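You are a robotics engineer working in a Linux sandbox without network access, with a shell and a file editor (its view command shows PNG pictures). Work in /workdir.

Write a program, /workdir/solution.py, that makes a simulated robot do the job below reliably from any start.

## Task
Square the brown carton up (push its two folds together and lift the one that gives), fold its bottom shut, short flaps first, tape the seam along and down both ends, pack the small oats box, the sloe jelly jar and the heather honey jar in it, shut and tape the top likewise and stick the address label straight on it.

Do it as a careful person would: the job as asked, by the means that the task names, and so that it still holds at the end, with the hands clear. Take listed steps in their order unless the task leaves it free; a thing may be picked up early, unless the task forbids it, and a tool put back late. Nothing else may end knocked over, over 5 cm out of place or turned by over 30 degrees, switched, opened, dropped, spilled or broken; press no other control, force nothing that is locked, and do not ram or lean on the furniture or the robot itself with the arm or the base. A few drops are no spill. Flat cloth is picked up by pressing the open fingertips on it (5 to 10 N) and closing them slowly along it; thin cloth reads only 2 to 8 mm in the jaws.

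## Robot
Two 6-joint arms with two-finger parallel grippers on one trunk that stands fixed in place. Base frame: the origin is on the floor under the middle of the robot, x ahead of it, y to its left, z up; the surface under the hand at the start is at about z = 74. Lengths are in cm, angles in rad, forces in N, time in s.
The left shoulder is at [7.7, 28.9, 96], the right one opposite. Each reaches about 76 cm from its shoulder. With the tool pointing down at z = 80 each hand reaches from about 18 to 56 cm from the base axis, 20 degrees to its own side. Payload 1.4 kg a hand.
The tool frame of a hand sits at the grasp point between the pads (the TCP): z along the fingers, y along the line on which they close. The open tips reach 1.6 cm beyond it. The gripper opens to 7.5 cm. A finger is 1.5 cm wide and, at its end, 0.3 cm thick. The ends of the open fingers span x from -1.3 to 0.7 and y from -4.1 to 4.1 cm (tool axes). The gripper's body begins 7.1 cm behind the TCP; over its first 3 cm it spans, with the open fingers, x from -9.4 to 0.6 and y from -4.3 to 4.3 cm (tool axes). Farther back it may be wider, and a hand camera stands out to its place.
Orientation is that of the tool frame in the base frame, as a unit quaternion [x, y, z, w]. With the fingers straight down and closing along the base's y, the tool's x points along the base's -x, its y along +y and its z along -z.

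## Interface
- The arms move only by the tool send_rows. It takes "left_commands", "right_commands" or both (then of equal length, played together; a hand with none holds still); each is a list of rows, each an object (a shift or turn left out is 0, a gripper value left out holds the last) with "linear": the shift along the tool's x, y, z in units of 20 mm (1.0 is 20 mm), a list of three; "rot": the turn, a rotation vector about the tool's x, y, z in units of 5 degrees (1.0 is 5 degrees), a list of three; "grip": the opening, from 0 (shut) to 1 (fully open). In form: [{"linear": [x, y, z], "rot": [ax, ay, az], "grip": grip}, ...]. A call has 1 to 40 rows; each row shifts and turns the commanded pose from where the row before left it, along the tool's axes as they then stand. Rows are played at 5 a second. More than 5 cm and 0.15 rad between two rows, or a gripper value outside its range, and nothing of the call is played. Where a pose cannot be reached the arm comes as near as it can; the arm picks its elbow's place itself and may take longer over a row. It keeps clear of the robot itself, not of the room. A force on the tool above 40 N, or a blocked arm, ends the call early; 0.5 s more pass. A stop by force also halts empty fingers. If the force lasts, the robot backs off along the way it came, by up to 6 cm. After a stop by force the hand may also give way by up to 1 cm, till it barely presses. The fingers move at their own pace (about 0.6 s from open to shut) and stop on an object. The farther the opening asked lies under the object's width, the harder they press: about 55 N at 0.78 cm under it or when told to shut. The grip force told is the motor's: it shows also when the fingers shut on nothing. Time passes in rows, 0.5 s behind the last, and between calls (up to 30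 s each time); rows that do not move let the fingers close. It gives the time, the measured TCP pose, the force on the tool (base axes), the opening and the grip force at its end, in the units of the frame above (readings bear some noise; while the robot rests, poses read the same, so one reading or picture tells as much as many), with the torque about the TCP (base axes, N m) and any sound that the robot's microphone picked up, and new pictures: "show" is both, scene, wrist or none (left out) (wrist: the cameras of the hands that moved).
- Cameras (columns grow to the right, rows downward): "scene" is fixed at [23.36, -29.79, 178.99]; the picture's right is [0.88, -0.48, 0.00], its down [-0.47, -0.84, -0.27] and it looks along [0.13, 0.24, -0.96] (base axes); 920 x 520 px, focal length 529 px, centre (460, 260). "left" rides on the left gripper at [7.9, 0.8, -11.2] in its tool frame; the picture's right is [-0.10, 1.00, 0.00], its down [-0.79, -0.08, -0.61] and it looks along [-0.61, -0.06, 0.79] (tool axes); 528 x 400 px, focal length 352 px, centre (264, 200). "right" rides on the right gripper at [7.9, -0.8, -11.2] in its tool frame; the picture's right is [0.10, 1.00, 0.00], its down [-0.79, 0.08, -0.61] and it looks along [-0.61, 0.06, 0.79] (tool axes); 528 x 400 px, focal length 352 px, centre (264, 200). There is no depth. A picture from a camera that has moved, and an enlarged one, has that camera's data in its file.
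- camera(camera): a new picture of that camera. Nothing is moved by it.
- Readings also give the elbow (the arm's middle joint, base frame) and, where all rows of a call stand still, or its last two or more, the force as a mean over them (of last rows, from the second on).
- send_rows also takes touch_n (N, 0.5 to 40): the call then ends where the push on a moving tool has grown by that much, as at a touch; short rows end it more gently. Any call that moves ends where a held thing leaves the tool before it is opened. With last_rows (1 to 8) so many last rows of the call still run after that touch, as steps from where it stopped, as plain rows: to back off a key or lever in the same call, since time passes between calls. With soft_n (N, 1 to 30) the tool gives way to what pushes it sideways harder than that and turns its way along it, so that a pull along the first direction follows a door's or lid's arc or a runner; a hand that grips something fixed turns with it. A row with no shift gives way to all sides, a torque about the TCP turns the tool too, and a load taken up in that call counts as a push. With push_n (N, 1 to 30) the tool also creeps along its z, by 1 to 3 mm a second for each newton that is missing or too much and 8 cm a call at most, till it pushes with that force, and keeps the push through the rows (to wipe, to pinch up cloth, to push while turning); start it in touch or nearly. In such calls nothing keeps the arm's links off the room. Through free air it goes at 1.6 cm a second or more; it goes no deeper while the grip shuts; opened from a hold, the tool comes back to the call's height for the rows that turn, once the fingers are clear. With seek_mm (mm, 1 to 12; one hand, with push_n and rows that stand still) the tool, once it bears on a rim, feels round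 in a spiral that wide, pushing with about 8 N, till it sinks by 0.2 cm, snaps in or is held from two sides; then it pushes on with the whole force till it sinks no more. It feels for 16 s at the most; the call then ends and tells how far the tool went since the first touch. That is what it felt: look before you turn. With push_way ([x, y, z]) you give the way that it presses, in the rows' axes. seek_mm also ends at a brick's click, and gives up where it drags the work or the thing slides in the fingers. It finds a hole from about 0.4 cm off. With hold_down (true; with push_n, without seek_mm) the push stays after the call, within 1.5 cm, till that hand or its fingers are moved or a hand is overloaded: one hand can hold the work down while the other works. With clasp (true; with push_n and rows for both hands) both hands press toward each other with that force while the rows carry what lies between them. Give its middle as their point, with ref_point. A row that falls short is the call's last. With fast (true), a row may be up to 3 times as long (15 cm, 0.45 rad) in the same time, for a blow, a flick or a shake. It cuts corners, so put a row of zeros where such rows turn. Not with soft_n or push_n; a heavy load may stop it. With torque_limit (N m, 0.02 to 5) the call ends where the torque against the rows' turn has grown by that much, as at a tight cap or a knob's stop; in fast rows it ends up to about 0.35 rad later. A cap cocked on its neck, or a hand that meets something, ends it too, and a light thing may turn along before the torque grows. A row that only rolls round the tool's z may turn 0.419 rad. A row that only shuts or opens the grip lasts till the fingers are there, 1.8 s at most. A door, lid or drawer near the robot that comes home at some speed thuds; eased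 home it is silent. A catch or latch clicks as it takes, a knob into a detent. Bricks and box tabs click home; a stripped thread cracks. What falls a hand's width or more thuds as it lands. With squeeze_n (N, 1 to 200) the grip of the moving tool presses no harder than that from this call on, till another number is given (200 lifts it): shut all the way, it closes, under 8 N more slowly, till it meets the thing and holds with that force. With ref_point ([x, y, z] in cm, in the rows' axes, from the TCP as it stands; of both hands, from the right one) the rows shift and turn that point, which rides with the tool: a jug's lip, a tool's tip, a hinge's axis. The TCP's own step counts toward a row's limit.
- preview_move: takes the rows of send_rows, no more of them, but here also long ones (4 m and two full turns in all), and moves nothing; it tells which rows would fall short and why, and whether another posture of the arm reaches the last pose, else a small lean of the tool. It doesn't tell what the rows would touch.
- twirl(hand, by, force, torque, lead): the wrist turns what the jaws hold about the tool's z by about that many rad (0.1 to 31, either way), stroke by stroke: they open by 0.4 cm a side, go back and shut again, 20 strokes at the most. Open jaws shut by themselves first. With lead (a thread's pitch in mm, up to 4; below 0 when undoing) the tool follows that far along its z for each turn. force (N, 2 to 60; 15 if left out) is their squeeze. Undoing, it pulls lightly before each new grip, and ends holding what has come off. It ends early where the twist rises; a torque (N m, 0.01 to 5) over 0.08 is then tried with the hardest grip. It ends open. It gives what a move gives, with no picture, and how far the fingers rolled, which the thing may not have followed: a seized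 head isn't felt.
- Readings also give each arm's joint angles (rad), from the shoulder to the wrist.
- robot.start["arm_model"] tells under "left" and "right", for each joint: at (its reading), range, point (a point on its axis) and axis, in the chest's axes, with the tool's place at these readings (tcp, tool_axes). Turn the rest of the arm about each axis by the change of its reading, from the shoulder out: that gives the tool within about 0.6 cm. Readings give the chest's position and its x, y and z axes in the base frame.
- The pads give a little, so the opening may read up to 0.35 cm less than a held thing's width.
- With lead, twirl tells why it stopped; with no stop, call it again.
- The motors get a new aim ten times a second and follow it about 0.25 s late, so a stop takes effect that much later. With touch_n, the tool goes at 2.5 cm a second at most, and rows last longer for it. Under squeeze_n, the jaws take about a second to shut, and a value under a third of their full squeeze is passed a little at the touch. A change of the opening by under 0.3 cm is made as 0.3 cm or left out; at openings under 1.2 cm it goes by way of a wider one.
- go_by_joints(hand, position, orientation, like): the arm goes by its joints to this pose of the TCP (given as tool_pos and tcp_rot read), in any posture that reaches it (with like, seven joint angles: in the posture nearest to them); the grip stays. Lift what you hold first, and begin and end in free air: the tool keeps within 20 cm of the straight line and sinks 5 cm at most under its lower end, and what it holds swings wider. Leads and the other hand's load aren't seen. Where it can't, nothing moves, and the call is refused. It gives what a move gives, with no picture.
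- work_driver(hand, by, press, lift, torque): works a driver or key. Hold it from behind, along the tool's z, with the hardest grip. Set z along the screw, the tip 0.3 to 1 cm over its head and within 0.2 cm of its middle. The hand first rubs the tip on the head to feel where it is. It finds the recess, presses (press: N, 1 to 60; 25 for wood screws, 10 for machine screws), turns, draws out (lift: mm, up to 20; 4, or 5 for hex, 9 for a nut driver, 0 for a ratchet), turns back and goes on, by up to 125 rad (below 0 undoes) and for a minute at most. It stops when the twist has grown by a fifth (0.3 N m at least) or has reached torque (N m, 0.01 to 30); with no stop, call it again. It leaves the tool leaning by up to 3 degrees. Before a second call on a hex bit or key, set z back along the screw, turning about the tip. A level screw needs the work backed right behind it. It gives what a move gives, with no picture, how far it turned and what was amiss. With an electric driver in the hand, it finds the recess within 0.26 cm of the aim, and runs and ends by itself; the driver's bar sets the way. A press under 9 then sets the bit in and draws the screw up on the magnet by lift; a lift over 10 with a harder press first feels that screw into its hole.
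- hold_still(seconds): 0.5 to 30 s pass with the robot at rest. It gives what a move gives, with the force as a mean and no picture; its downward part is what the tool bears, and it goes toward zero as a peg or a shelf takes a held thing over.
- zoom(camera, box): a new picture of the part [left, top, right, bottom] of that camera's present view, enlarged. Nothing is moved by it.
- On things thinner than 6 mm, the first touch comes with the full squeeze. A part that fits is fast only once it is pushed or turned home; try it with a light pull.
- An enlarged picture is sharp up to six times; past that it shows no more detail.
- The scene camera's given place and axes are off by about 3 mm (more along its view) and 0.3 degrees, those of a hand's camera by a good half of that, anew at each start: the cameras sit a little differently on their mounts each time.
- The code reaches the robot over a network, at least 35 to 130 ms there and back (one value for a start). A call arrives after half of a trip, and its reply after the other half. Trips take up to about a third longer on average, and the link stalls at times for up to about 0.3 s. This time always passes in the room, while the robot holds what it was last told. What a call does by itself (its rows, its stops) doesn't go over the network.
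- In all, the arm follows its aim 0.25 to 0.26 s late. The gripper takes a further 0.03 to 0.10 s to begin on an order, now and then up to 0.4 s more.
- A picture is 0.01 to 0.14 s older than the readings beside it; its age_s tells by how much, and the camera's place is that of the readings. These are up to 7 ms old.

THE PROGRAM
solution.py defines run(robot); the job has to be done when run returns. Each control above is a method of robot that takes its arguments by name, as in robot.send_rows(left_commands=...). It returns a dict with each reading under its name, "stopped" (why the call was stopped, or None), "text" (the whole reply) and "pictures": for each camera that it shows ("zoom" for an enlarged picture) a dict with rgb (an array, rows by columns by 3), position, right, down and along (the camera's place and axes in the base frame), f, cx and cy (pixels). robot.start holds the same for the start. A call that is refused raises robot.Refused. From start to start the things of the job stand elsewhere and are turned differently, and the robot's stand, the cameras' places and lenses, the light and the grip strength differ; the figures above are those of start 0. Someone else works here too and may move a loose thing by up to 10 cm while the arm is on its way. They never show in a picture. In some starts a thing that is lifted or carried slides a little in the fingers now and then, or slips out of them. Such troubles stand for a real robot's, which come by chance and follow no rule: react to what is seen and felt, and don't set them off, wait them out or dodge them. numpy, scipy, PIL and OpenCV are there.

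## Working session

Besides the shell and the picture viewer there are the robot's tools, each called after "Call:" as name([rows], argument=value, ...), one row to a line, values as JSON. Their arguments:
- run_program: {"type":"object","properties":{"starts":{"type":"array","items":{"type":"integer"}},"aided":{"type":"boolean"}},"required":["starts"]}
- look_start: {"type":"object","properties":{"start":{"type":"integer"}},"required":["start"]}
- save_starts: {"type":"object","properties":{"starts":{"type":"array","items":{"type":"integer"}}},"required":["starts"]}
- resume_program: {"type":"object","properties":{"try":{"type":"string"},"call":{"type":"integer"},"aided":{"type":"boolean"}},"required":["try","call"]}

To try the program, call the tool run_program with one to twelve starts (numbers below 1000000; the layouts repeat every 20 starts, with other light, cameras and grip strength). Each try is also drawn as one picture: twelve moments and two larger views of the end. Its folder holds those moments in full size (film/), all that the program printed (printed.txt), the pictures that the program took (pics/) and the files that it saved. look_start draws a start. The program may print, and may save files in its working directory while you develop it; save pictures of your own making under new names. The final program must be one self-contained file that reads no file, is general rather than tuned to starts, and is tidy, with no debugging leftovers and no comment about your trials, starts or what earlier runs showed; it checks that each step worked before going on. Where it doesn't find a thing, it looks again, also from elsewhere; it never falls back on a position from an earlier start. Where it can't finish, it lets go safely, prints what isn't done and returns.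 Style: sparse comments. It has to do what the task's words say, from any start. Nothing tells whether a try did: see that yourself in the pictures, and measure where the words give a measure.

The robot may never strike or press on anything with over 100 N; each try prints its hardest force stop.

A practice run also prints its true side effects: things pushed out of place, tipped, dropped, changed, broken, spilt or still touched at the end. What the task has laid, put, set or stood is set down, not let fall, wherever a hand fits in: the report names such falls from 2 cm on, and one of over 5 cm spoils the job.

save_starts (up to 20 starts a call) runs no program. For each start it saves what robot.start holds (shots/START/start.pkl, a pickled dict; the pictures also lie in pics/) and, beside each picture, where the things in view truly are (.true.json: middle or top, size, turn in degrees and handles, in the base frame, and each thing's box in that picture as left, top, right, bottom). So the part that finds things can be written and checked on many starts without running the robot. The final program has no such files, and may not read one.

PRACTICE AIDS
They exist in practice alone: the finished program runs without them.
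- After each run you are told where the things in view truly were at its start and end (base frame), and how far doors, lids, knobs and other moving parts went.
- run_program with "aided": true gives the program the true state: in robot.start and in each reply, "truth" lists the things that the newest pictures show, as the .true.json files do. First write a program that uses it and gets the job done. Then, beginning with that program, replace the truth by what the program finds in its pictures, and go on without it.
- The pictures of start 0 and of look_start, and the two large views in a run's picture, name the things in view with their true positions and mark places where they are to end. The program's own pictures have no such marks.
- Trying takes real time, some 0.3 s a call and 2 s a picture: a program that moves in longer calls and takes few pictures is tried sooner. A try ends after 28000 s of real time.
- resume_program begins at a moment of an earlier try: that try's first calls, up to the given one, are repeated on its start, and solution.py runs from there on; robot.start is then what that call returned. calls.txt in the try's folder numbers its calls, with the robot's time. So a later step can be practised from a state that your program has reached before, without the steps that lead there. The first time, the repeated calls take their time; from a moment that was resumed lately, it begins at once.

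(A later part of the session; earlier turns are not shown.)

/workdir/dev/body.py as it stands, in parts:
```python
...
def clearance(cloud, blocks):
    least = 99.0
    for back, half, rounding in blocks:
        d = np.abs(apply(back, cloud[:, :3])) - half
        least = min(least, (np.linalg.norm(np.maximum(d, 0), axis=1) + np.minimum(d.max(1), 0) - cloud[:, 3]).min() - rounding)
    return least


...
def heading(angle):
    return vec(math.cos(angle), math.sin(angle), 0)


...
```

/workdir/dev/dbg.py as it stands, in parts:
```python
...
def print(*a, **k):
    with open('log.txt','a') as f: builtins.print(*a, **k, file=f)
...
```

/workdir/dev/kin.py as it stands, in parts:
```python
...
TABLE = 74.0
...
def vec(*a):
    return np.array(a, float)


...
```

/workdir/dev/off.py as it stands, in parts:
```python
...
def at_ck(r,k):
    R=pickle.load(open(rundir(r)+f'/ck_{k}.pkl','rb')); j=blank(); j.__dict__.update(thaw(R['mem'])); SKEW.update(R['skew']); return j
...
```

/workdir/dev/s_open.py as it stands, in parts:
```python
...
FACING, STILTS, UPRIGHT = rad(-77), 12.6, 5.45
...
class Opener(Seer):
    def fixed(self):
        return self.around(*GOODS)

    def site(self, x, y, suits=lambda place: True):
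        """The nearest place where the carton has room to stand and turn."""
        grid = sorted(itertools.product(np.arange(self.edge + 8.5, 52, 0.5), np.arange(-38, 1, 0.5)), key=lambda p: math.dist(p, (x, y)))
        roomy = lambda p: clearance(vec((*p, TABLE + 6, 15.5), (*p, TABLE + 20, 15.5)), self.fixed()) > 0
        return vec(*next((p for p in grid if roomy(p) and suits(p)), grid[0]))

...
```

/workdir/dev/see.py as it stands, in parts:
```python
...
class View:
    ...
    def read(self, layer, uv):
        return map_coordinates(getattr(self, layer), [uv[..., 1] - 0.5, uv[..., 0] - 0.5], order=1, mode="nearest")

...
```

View /workdir/pics/z.jpg

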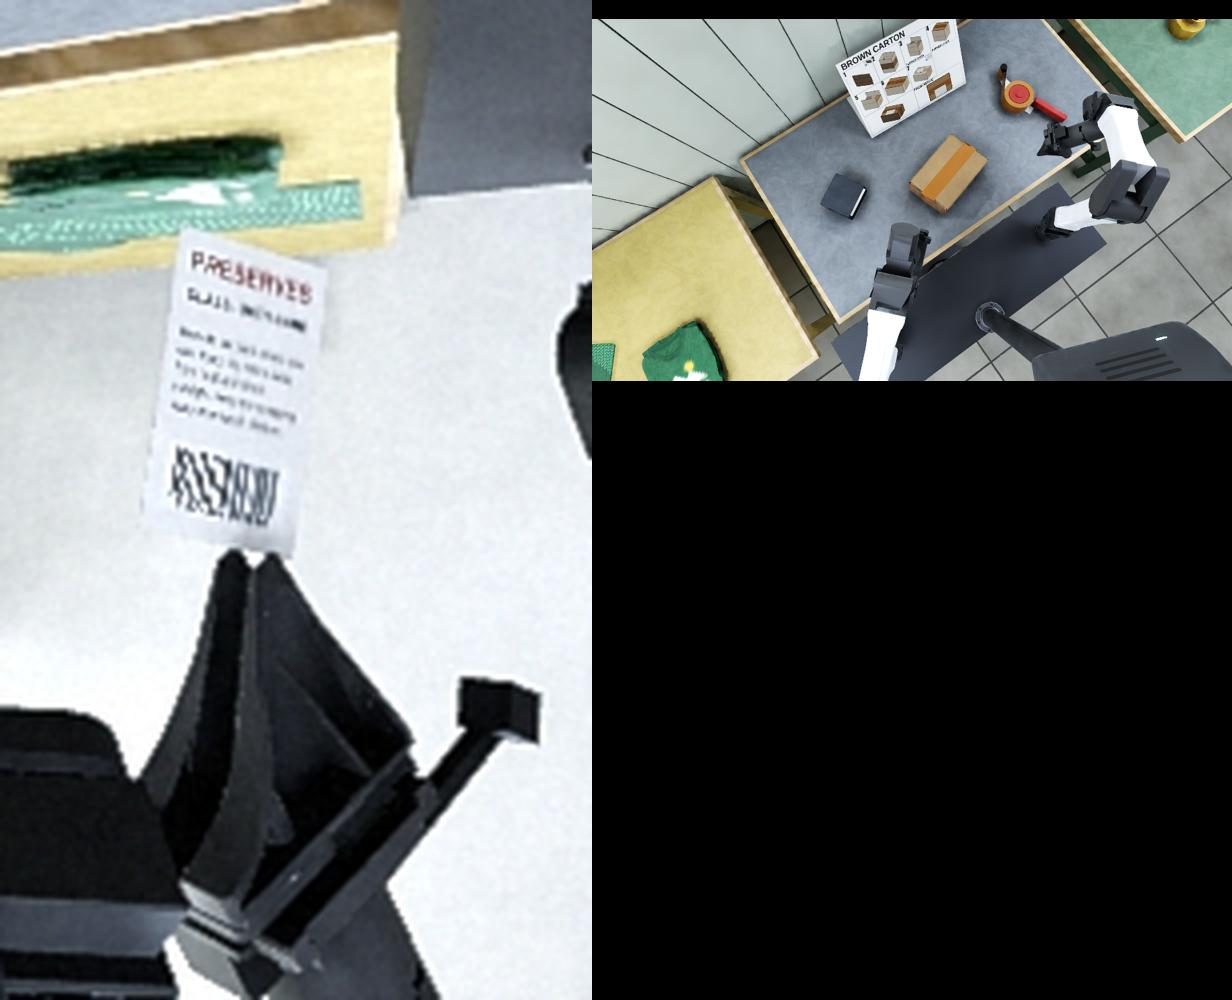

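```bash
cd /workdir/runs; for r in 164_start215 164_start208 164_start216 163_start212; do echo "#### $r"; n=$(grep -n "back flap does not go down" $r/log.txt | head -1 | cut -d: -f1); sed -n "$((n-24)),$((n+4))p" $r/log.txt | tr -s ' ' | grep -v "plough [2-7]" | cut -c1-150; done
```

```text
#### 164_start215
 lag 2 -0.4 -0.1 [-0.1 0. ]
 lag 3 -1.0 -0.1 [ 0. -0.]
 lag 4 -3.4 0.1 [ 0.1 -0.3]
 lag 5 -1.7 0.2 [ 0.1 -0.3]
 look#116 slr [0.63] d0.11 o[ 38.3 -12.9 86.6] yaw-74 th87 err[0.2 0.2] 0 th-0 flaps -2 1 88 91 / -1 -0 89 87
-- ck 6 call 231 real 484
== shut_long () t304
 back 2.0
 front 2.0
 plough 90 -1.0 0.4 [-0.6 -0.4] 0.0
 plough 91 -1.1 -0.7 [-0.6 -0.4] 0.0
 hook 30 -0.4 [0.2 0.4 0.4] [-0. 0.] 0.0
 hook 50 -0.3 [0. 0.4 0.3] [0.1 0.1] 0.0
 hook 48 -0.9 [0.4 0.5 0.8] [-0.5 -0.3] 0.0
 hook 61 -0.1 [-0.1 0.3 0.1] [-0.5 -0.3] 0.0
 hook 74 0.8 [-1.1 0.3 -0.4] [-0.5 -0.3] 0.0
 hook 74 0.7 [-1.1 0.2 -0.4] [-0.5 -0.3] 1.2
 hook 74 0.7 [-1. 0.2 -0.3] [-0.5 -0.3] 2.2
 hook 86 -0.1 [-3. -0. 0.7] [-0.7 -0.3] 3.2
 hook 91 -0.0 [-2.8 0.1 0.3] [-0.7 -0.3] 3.2
 AMISS the back flap does not go down
== shut_long () t344
 look#119 slr [0.6 0.57 0.37 0.6 0.59 0.47 0.62 0.58 0.43] d0.14 o[ 37.3 -13.4 86.6] yaw-84 th90 err[0.3 0.2] 0 th-0 flaps 53 20 88 91 / 101 19 89 88
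 back 2.0
 front 2.0
#### 164_start208
 lag 1 0.5 -0.5 [-0.1 0.1]
 lag 2 -0.3 -0.8 [-0.1 0. ]
 lag 3 -1.2 -1.0 [-0.1 -0.1]
 lag 4 -3.8 -0.8 [-0. -0.3]
 lag 5 -2.3 -0.6 [-0. -0.4]
 look#95 slr [0.8] d0.08 o[ 38.6 -12.5 86.6] yaw-72 th87 err[-0.1 -0. ] 1 th-1 flaps -0 1 93 91 / -1 1 89 94
-- ck 6 call 211 real 423
== shut_long () t273
 back 2.0
 front 2.0
 plough 90 -0.8 0.6 [-0.6 -0.4] 0.0
 plough 91 -0.9 -0.3 [-0.4 -0.3] 0.0
 hook 30 -0.5 [0. 0.6 0.7] [0. 0.] 0.0
 hook 50 -0.5 [-0.1 0.6 0.6] [0.1 0.2] 0.0
 hook 48 -1.2 [0.5 0.6 1. ] [-0.5 -0.2] 0.0
 hook 61 -0.2 [-0.1 0.5 0.2] [-0.5 -0.3] 0.0
 hook 74 0.6 [-0.8 0.3 -0.4] [-0.5 -0.2] 0.0
 hook 74 0.6 [-0.8 0.3 -0.4] [-0.4 -0.2] 1.0
 hook 86 0.3 [-2.4 0.2 0.2] [-0.4 -0.2] 1.0
 hook 91 -0.3 [-2.7 0.2 0.6] [-0.5 -0.3] 1.0
 AMISS the back flap does not go down
== shut_long () t309
 look#98 slr [0.66 0.6 0.45 0.61 0.68 0.53 0.57 0.58 0.51] d0.13 o[ 37.7 -13. 86.6] yaw-83 th89 err[-0.3 -0. ] 1 th-1 flaps 53 20 90 91 / 54 24 90 94
 back 2.0
 front 2.0
#### 164_start216
 lag 2 -0.5 0.5 [-0. 0.1]
 lag 3 -1.3 0.6 [ 0. -0.]
 lag 4 -3.7 0.7 [ 0.1 -0.3]
 lag 5 -1.5 0.7 [ 0.2 -0.3]
 look#107 slr [0.69] d0.13 o[ 42.5 -14.7 86.6] yaw-78 th89 err[0.6 0.8] 1 th1 flaps -1 0 88 90 / -2 2 88 87
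-- ck 6 call 236 real 482
== shut_long () t327
 back 2.0
 front 2.0
 plough 90 -0.6 0.9 [-0.5 -0.4] 0.0
 plough 91 -0.7 0.0 [-0.3 -0.3] 0.0
 hook 30 -0.2 [-0.1 0.4 0.6] [-0. 0.1] 0.0
 hook 50 -0.1 [-0.4 0.4 0.5] [-0.1 0.1] 0.0
 hook 48 -0.9 [0.3 0.5 1. ] [-0.7 -0.2] 0.0
 hook 61 -0.1 [-0.2 0.4 0.2] [-0.7 -0.2] 0.0
 hook 74 0.7 [-1. 0.3 -0.4] [-0.7 -0.2] 0.0
 hook 74 0.7 [-1. 0.3 -0.4] [-0.7 -0.2] 1.1
 hook 74 0.6 [-0.9 0.3 -0.3] [-0.7 -0.2] 2.1
 hook 86 -0.4 [-2.8 0.5 0.9] [-0.9 -0.2] 3.1
 hook 91 -0.4 [-2.6 0.5 0.5] [-0.9 -0.2] 3.1
 AMISS the back flap does not go down
== shut_long () t364
 look#110 slr [0.71 0.7 0.52 0.75 0.73 0.56 0.76 0.75 0.55] d0.19 o[ 41. -15.2 86.4] yaw-90 th89 err[0.4 0.9] 1 th1 flaps 53 20 88 90 / 92 22 85 86
 back 2.0
 front 2.0
#### 163_start212
 lag 0 0.7 0.1 [-0. 0.1]
 lag 1 0.1 0.5 [0. 0.1]
 lag 2 -0.2 0.8 [0. 0.1]
 lag 3 -0.7 1.0 [ 0.1 -0.1]
 lag 4 -2.6 1.0 [ 0.1 -0.3]
 lag 5 -0.8 1.0 [ 0.3 -0.4]
 look#111 slr [0.68] d0.10 o[ 42.3 -13.1 86.6] yaw-73 th89 err[0.1 0.3] 0 th-0 flaps -1 1 85 91 / -4 2 93 90
-- ck 6 call 240 real 344
== shut_long () t332
 back 2.0
 front 2.0
 plough 90 -0.6 0.9 [-0.6 -0.5] 0.0
 plough 91 -0.7 0.1 [-0.4 -0.3] 0.0
 hook 30 -0.4 [0.1 0.4 0.5] [0.1 0.1] 0.0
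 hook 50 -0.4 [0.1 0.4 0.4] [0.2 0.1] 0.0
 hook 48 -1.2 [0.8 0.2 0.9] [-0.2 -0.3] 0.0
 hook 61 -0.4 [0.3 0.1 0.3] [-0.1 -0.4] 0.0
 hook 74 0.4 [-0.6 0.1 -0.2] [-0.1 -0.4] 0.0
 hook 86 0.2 [-2.3 -0.1 0.3] [-0.2 -0.4] 0.0
 hook 91 -0.8 [-2.8 0.2 1.1] [-0.3 -0.4] 0.0
 AMISS the back flap does not go down
== shut_long () t367
 look#114 slr [0.55 0.57 0.41 0.6 0.64 0.47 0.61 0.62 0.5 ] d0.15 o[ 41.6 -13.9 86.6] yaw-85 th88 err[0. 0.3] 1 th-1 flaps 53 20 88 91 / 54 23 95 90
 back 2.0
 front 2.0
```

```bash
cd /workdir/dev; cat > t30.py <<'E'
exec(open('off.py').read())
import glob,os
seen=set()
for d in sorted(glob.glob('/workdir/runs/1[56]*'),reverse=True):
    r=os.path.basename(d); n=int(r.split('start')[1])%20
    if n in seen or not os.path.exists(d+'/ck_2.pkl'): continue
    seen.add(n)
    j=at_ck(r,2)
    a,b=heading(FACING),heading(FACING+math.pi/2)
    def room(p): return clearance(np.array([[*(vec(*p,TABLE+h)+11.2*b+s*a),0] for s in (-11.4,-6,0,6,11.4) for h in (4,8)]),j.fixed())
    print(n,r,j.bench,round(room(j.bench),1),j.dock,round(room(j.dock),1),j.site(*j.dock,lambda p: room(p)>2.5),j.edge)
E
timeout 200 python3 t30.py
```

```text
19 164_start219 [ 38. -13.] 5.9 [36.5 -7.5] 6.1 [36.5 -7.5] 28.0
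16 164_start216 [ 43. -13.] 11.3 [43. -1.] 4.4 [43. -1.] 34.5
15 164_start215 [ 38. -13.] 14.7 [37.5 -6.5] 13.7 [37.5 -6.5] 29.0
14 164_start214 [ 43. -13.] 11.3 [43. -1.] 6.0 [43. -1.] 34.5
10 164_start210 [ 34. -14.] 3.4 [ 32.5 -10. ] 3.7 [ 32.5 -10. ] 19.0
8 164_start208 [ 38. -13.] 11.6 [36.5 -7.5] 9.7 [36.5 -7.5] 28.0
5 164_start205 [ 36. -15.] 1.4 [ 32.5 -10.5] 3.8 [ 32.5 -10.5] 13.0
4 164_start204 [ 38. -13.] 2.9 [35. -9.] 1.0 [ 33.5 -10. ] 14.5
3 164_start203 [ 38. -13.] 11.3 [35. -9.] 14.0 [35. -9.] 23.0
2 164_start202 [ 38. -13.] 6.9 [35. -9.] 9.7 [35. -9.] 13.0
1 164_start201 [ 36. -19.] 1.4 [ 29.  -14.5] 1.0 [ 27.5 -15. ] 18.5
0 164_start200 [ 38. -13.] 8.2 [35. -9.] 5.9 [35. -9.] 18.0
12 163_start212 [ 42. -13.] 10.7 [42. -2.] 1.0 [42. -4.] 33.5
```

```bash
cd /workdir/runs; for r in 164_start2{00,01,02,03,05,10,14,19,08,15,16} 163_start21{0,2}; do echo -n "${r:4} "; sed -n '/== shut_long/,/held shut\|AMISS/p' $r/log.txt | sed '/held shut\|AMISS/q' | grep "hook [4-9]" | awk '{printf "%s:%s ", $2,$3}'; sed -n '/== shut_long/,$p' $r/log.txt | grep -m1 "look#" | grep -o "yaw[-0-9]*" | tr '\n' ' '; sed '/== shut_long/q' $r/log.txt | grep "look#" | tail -1 | grep -o "yaw[-0-9]*"; done; sed -n '/== shut_long () t344/,$p' 164_start215/log.txt | tr -s ' ' | cut -c1-140 | head -64
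```

```text
start200 50:-0.6 48:-0.7 61:-0.1 74:-0.4 86:-0.8 91:-0.4 yaw-79 yaw-74
start201 50:0.7 48:-0.6 61:-0.7 74:-1.0 86:-0.8 91:-0.4 yaw-84 yaw-75
start202 50:-0.3 48:-0.5 61:0.2 74:-0.6 86:-0.5 91:-0.1 yaw-79 yaw-74
start203 yaw-93 yaw-70
start205 50:0.6 48:0.0 61:0.4 74:-0.5 86:-0.3 91:-0.0 yaw-81 yaw-76
start210 50:0.6 48:-0.2 61:0.3 74:-0.4 86:-0.2 91:0.1 yaw-79 yaw-71
start214 50:-0.0 48:-0.4 61:0.3 74:-0.1 86:-0.4 91:-0.1 yaw-78 yaw-71
start219 50:0.4 48:0.1 61:-0.2 74:-0.9 86:-0.9 91:-0.6 yaw-76 yaw-74
start208 50:-0.5 48:-1.2 61:-0.2 74:0.6 74:0.6 86:0.3 91:-0.3 yaw-83 yaw-72
start215 50:-0.3 48:-0.9 61:-0.1 74:0.8 74:0.7 74:0.7 86:-0.1 91:-0.0 yaw-84 yaw-74
start216 50:-0.1 48:-0.9 61:-0.1 74:0.7 74:0.7 74:0.6 86:-0.4 91:-0.4 yaw-90 yaw-78
start210 50:0.7 48:-0.1 61:0.5 74:-0.3 86:-0.1 91:0.2 yaw-77 yaw-77
start212 50:-0.4 48:-1.2 61:-0.4 74:0.4 86:0.2 91:-0.8 yaw-85 yaw-73
== shut_long () t344
 look#119 slr [0.6 0.57 0.37 0.6 0.59 0.47 0.62 0.58 0.43] d0.14 o[ 37.3 -13.4 86.6] yaw-84 th90 err[0.3 0.2] 0 th-0 flaps 53 20 88 91 / 101
 back 2.0
 front 2.0
 plough 22 -3.5 -1.1 [-1. -0.1] 0.0
 plough 42 -3.3 -0.2 [-1.1 -0.1] 0.0
 plough 58 -3.0 -0.6 [-1.1 -0.1] 0.0
 plough 74 -3.2 -0.4 [-1. -0.1] 0.0
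 plough 90 -1.2 -0.4 [-0.7 -0.2] 0.0
 plough 91 -1.2 -1.7 [-0.6 -0.1] 0.0
 hook 30 -0.2 [ 0.3 0.2 -0.1] [-0. 0.] 0.0
 hook 50 0.1 [ 0.1 0.1 -0.2] [-0. 0.] 0.0
 ! stop 368.3 stopped in row 7 (left hand): the force on the tool passed its limit at 40 N (the readings are from after the []
 AMISS stopped in row 7 (left hand): the force on the tool passed its limit at 40 N (the readings are from 
== shut_long () t374
 look#122 slr [0.61 0.6 0.53 0.59 0.59 0.52 0.52 0.53 0.51] d0.11 o[ 36.3 -13.4 86.6] yaw-93 th88 err[0.3 0.1] 0 th1 flaps 53 20 89 91 / 51 
 back 2.0
 front 2.0
 plough 22 -3.4 -0.2 [-0.9 0. ] 0.0
 plough 42 -3.2 0.5 [-0.9 0.1] 0.0
 plough 58 -3.1 -0.4 [-1. 0.1] 0.0
 plough 74 -2.9 -0.7 [-0.8 0. ] 0.0
 plough 90 -2.8 -1.5 [-0.6 0.1] 0.0
 plough 91 -2.8 -2.5 [-1.3 0.3] 0.0
 hook 30 -1.2 [ 1. -0.5 0.5] [-1. -0.2] 0.0
 hook 50 -0.0 [-0.1 -0.9 0. ] [-2.1 -0.8] 0.0
 hook 48 -2.6 [ 2.5 -0.1 1.2] [-1.4 -0.8] 0.0
 hook 61 -2.6 [3.3 1.3 2.1] [-1.4 -0.4] 0.0
 hook 74 -1.4 [2.8 1.6 1.3] [-1.3 -0.4] 0.0
 hook 86 -0.6 [2.7 2.3 0.4] [-1.3 -0.2] 0.0
 hook 91 -0.4 [3.1 2.2 0.3] [-1.2 -0.2] 0.0
 AMISS the back flap does not go down
== shut_long () t408
 look#125 slr [0.08 0.06 0.05 0.05 0.02 0.04 0.07 0.03 0.07] d0.60 o[ 27.3 -12. 86.1] yaw-112 th88 err[ 7.3 -1.7] 22 th-1 flaps 53 14 91 91 
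 look#128 slr [0.08 0.04 0.05 0.06 0.04 0.04 0.06 0.03 0.04] d0.56 o[ 27.3 -12. 86.1] yaw-112 th88 err[ 7.6 -1.9] 23 th-0 flaps 53 14 91 91 
 wide search 0.3707842 0.1738691348172868
 look#134 slr [0.37] d0.23 o[ 27.3 -12. 86.1] yaw-112 th88 err[-0.1 -0.2] 9 th0 flaps 53 14 91 91 / 40 25 89 88
 spin 0 1 1.1
 look#137 slr [0.43] d0.29 o[ 27.3 -12. 86.1] yaw-112 th88 err[0.1 0.1] 9 th3 flaps 53 14 91 91 / 39 24 90 85
 ! stop 426.3 ["rightan: row 3 (row 3: the arm would meet the robot's body; short by 1.2 cm and 0.0 rad)"]
 look#140 slr [0.07] d0.41 o[ 26.8 -11.5 86.1] yaw-106 th87 err[10.7 -2.6] 16 th-1 flaps 53 14 89 91 / 39 24 90 85
 anchored right 0.0 None
 look#143 slr [0.07] d0.54 o[ 26.8 -11.5 86.1] yaw-106 th87 err[11. -2.3] 16 th3 flaps 53 14 89 91 / 39 24 90 85
 wide search 0.17483944 0.17722689005563907
 look#149 slr [0.13] d0.19 o[ 26.8 -11.5 86.1] yaw-106 th87 err[-0. -0.1] 17 th4 flaps 53 14 89 91 / 39 24 90 85
 AMISS the carton is not where or as it should be
== shut_long () t441
 look#152 slr [0.07 0.08 0.07 0.08 0.08 0.09 0.06 0.08 0.07] d0.43 o[ 26.8 -11.5 86.1] yaw-106 th87 err[10.5 -2.1] 16 th3 flaps 53 14 89 91 
 look#155 slr [0.06 0.08 0.08 0.08 0.07 0.07 0.05 0.07 0.06] d0.46 o[ 26.8 -11.5 86.1] yaw-106 th87 err[10.5 -2.1] 16 th2 flaps 53 14 89 91 
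 wide search 0.21726811 0.17585971885071536
 look#161 slr [0.23] d0.21 o[ 26.8 -11.5 86.1] yaw-106 th87 err[-0.5 0.3] 16 th-2 flaps 53 14 89 91 / 91 33 93 85
 AMISS the carton is not where or as it should be
== shut_long () t459
 look#164 slr [0.06 0.07 0.08 0.08 0.11 0.1 0.04 0.05 0.08] d0.58 o[ 26.8 -11.5 86.1] yaw-106 th87 err[10.5 -2.3] 17 th4 flaps 53 14 89 91 /
 look#167 slr [0.06 0.07 0.08 0.09 0.13 0.11 0.05 0.06 0.07] d0.63 o[ 26.8 -11.5 86.1] yaw-106 th87 err[10.5 -2.2] 17 th2 flaps 53 14 89 91 
 wide search 0.21351226 0.2263602385275269
 look#173 slr [0.18] d0.36 o[ 26.8 -11.5 86.1] yaw-106 th87 err[1.1 0.9] 16 th-1 flaps 53 14 89 91 / 90 97 90 84
 AMISS the carton is not where or as it should be
== shut_long () t477
 look#176 slr [0.06 0.05 0.04 0.07 0.07 0.07 0.06 0.08 0.06] d0.41 o[ 26.8 -11.5 86.1] yaw-106 th87 err[ 9.3 -1.7] 17 th2 flaps 53 14 89 91 
 look#179 slr [0.07 0.07 0.08 0.06 0.07 0.06 0.07 0.09 0.08] d0.47 o[ 26.8 -11.5 86.1] yaw-106 th87 err[ 9.4 -1.8] 17 th7 flaps 53 14 89 91 
 wide search 0.26557705 0.18305661656725453
 look#185 slr [0.26] d0.21 o[ 26.8 -11.5 86.1] yaw-106 th87 err[-0.6 -0.2] 16 th2 flaps 53 14 89 91 / 37 32 84 87
 AMISS the carton is not where or as it should be
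```

```bash
cd /workdir/runs; for r in 164_start208 164_start216 163_start212; do echo "## $r"; n=$(grep -n "back flap does not go down" $r/log.txt | head -1 | cut -d: -f1); sed -n "$((n+2)),$((n+24))p" $r/log.txt | tr -s ' ' | cut -c1-130 | sed '/held shut/q'; done; cd ../dev; grep -n -A14 "^def pushing" *.py | cut -c1-200 | head -40
```

```text
## 164_start208
 look#98 slr [0.66 0.6 0.45 0.61 0.68 0.53 0.57 0.58 0.51] d0.13 o[ 37.7 -13. 86.6] yaw-83 th89 err[-0.3 -0. ] 1 th-1 flaps 53 20 
 back 2.0
 front 2.0
 plough 22 -3.5 -1.2 [-1.1 -0.2] 0.0
 plough 42 -3.2 -0.1 [-1.2 -0.2] 0.0
 plough 58 -2.6 -0.3 [-1.2 -0.2] 0.0
 plough 74 -2.5 -0.3 [-1.2 -0.2] 0.0
 plough 90 -1.0 -0.0 [-0.8 -0.2] 0.0
 plough 91 -0.9 -1.3 [-0.7 -0.2] 0.0
 hook 30 -0.4 [ 0.4 0.2 -0.1] [0. 0.] 0.0
 hook 50 -0.1 [ 0.3 0.2 -0.1] [0.1 0.1] 0.0
 hook 48 -0.3 [0. 0.4 0.4] [-0.4 -0.2] 0.0
 hook 61 -0.3 [0.2 0.6 0.2] [-0.3 -0.1] 0.0
 hook 74 -1.1 [0.5 0.5 1. ] [-0.4 -0.1] 0.0
 hook 86 -0.4 [-0. 0.3 0.4] [-0.4 -0.2] 0.0
 hook 91 -0.0 [ 0.3 0.5 -0. ] [-0.3 -0.1] 0.0
 hold 2.0
 held shut [ 0.38 -0.53 0.43]
## 164_start216
 look#110 slr [0.71 0.7 0.52 0.75 0.73 0.56 0.76 0.75 0.55] d0.19 o[ 41. -15.2 86.4] yaw-90 th89 err[0.4 0.9] 1 th1 flaps 53 20 88
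 back 2.0
 front 2.0
 plough 22 -3.3 -1.2 [-0.9 0. ] 0.0
 plough 42 -3.4 -0.6 [-1.1 0.1] 0.0
 plough 58 -2.9 -0.8 [-1.1 0.1] 0.0
 plough 74 -3.1 -0.6 [-1.1 0.1] 0.0
 plough 90 -1.1 -0.4 [-0.9 0.1] 0.0
 plough 91 -1.0 -1.6 [-0.8 0. ] 0.0
 hook 30 -0.1 [ 0.2 -0.2 -0.3] [ 0. -0.] 0.0
 hook 50 0.1 [ 0.1 -0.1 -0.3] [ 0. -0.] 0.0
 hook 48 -0.6 [0.4 0.3 0.4] [-0.2 -0.2] 0.0
 hook 61 -0.1 [ 0.2 0.4 -0. ] [-0.2 -0.2] 0.0
 hook 74 -1.1 [0.6 0.4 0.9] [-0.3 -0.2] 0.0
 hook 86 -0.4 [0.3 0.3 0.4] [-0.4 -0.3] 0.0
 hook 91 0.0 [ 0.6 0.4 -0. ] [-0.3 -0.3] 0.0
 hold 1.9
 held shut [ 0.28 -0.93 0.47]
## 163_start212
 look#114 slr [0.55 0.57 0.41 0.6 0.64 0.47 0.61 0.62 0.5 ] d0.15 o[ 41.6 -13.9 86.6] yaw-85 th88 err[0. 0.3] 1 th-1 flaps 53 20 8
 back 2.0
 front 2.0
 plough 22 -3.5 -0.9 [-1.1 -0. ] 0.0
 plough 42 -3.1 -0.0 [-1.1 -0. ] 0.0
 plough 58 -2.7 -0.3 [-1.2 -0. ] 0.0
 plough 74 -2.7 -0.2 [-1.1 -0. ] 0.0
 plough 90 -0.8 -0.1 [-0.8 0. ] 0.0
 plough 91 -0.8 -1.4 [-0.7 0. ] 0.0
 hook 30 -0.3 [ 0.5 -0. -0.4] [ 0. -0.] 0.0
 hook 50 -0.2 [ 0.7 -0.1 -0.4] [0.4 0. ] 0.0
 ! stop 390.2 ["rightan: row 1 (row 1: the arm can't take that pose from this posture; short by 0.0 cm and 0.07 rad)"]
 hook 48 -0.4 [0.1 0. 0.5] [-0.3 -0.1] 0.0
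 hook 61 -0.6 [0.3 0.1 0.4] [-0.2 -0.1] 0.0
 hook 74 -1.4 [0.7 0.1 1.3] [-0.2 -0.2] 0.0
 hook 86 -0.9 [0.2 0.1 0.9] [-0.1 -0.2] 0.0
 hook 91 -0.6 [0.5 0.1 0.6] [-0. -0.2] 0.0
 hold 2.0
 held shut [ 0.35 -0.77 0.32]
body.py:12:def pushing(hand, T, *loads):
body.py-13-    """The aim that brings the soft arm to T while it exerts these (force, tool point) loads."""
body.py-14-    q = solve(hand, T)[0]
body.py-15-    here, near = chain(hand, q)[0], [chain(hand, q + 1e-4 * d)[0] for d in np.eye(6)]
body.py-16-    torque = np.zeros(6)
body.py-17-    for load in loads:
body.py-18-        force, at = load if isinstance(load, tuple) else (load, TIP)
body.py-19-        torque += [(apply(N, at) - apply(here, at)) @ force / 1e-2 for N in near]
body.py-20-    bent = lambda share: chain(hand, np.clip(q + share * torque / STIFF, LOW + 0.02, HIGH - 0.02))[0]
body.py-21-    return bent(YIELD / max(YIELD, gap(here, bent(1))[0]))
body.py-22-
body.py-23-
body.py-24-# ---------------------------------------------------------------- room to move
body.py-25-
body.py-26-FINGER = vec((-0.3, 0.15, 1.2, 0.4), (-0.3, 0.3, 0.0, 0.6), (-1.8, 0.3, -0.4, 0.6), (-0.2, 0.6, -1.8, 0.8), (-2.2, 0.6, -2.2, 0.8),
--
final_0151.py:306:def pushing(hand, T, *loads):
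final_0151.py-307-    """The aim that brings the soft arm to T while it exerts these (force, tool point) loads."""
final_0151.py-308-    q = solve(hand, T)[0]
final_0151.py-309-    here, near = chain(hand, q)[0], [chain(hand, q + 1e-4 * d)[0] for d in np.eye(6)]
final_0151.py-310-    torque = np.zeros(6)
final_0151.py-311-    for load in loads:
final_0151.py-312-        force, at = load if isinstance(load, tuple) else (load, TIP)
final_0151.py-313-        torque += [(apply(N, at) - apply(here, at)) @ force / 1e-2 for N in near]
final_0151.py-314-    bent = lambda share: chain(hand, np.clip(q + share * torque / STIFF, LOW + 0.02, HIGH - 0.02))[0]
final_0151.py-315-    return bent(YIELD / max(YIELD, gap(here, bent(1))[0]))
final_0151.py-316-
final_0151.py-317-
final_0151.py-318-# ---------------------------------------------------------------- room to move
final_0151.py-319-
final_0151.py-320-FINGER = vec((-0.3, 0.15, 1.2, 0.4), (-0.3, 0.3, 0.0, 0.6), (-1.8, 0.3, -0.4, 0.6), (-0.2, 0.6, -1.8, 0.8), (-2.2, 0.6, -2.2, 0.8),
--
final_0153.py:305:def pushing(hand, T, *loads):
final_0153.py-306-    """The aim that brings the soft arm to T while it exerts these (force, tool point) loads."""
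final_0153.py-307-    q = solve(hand, T)[0]
final_0153.py-308-    here, near = chain(hand, q)[0], [chain(hand, q + 1e-4 * d)[0] for d in np.eye(6)]
final_0153.py-309-    torque = np.zeros(6)
final_0153.py-310-    for load in loads:
final_0153.py-311-        force, at = load if isinstance(load, tuple) else (load, TIP)
final_0153.py-312-        torque += [(apply(N, at) - apply(here, at)) @ force / 1e-2 for N in near]
```

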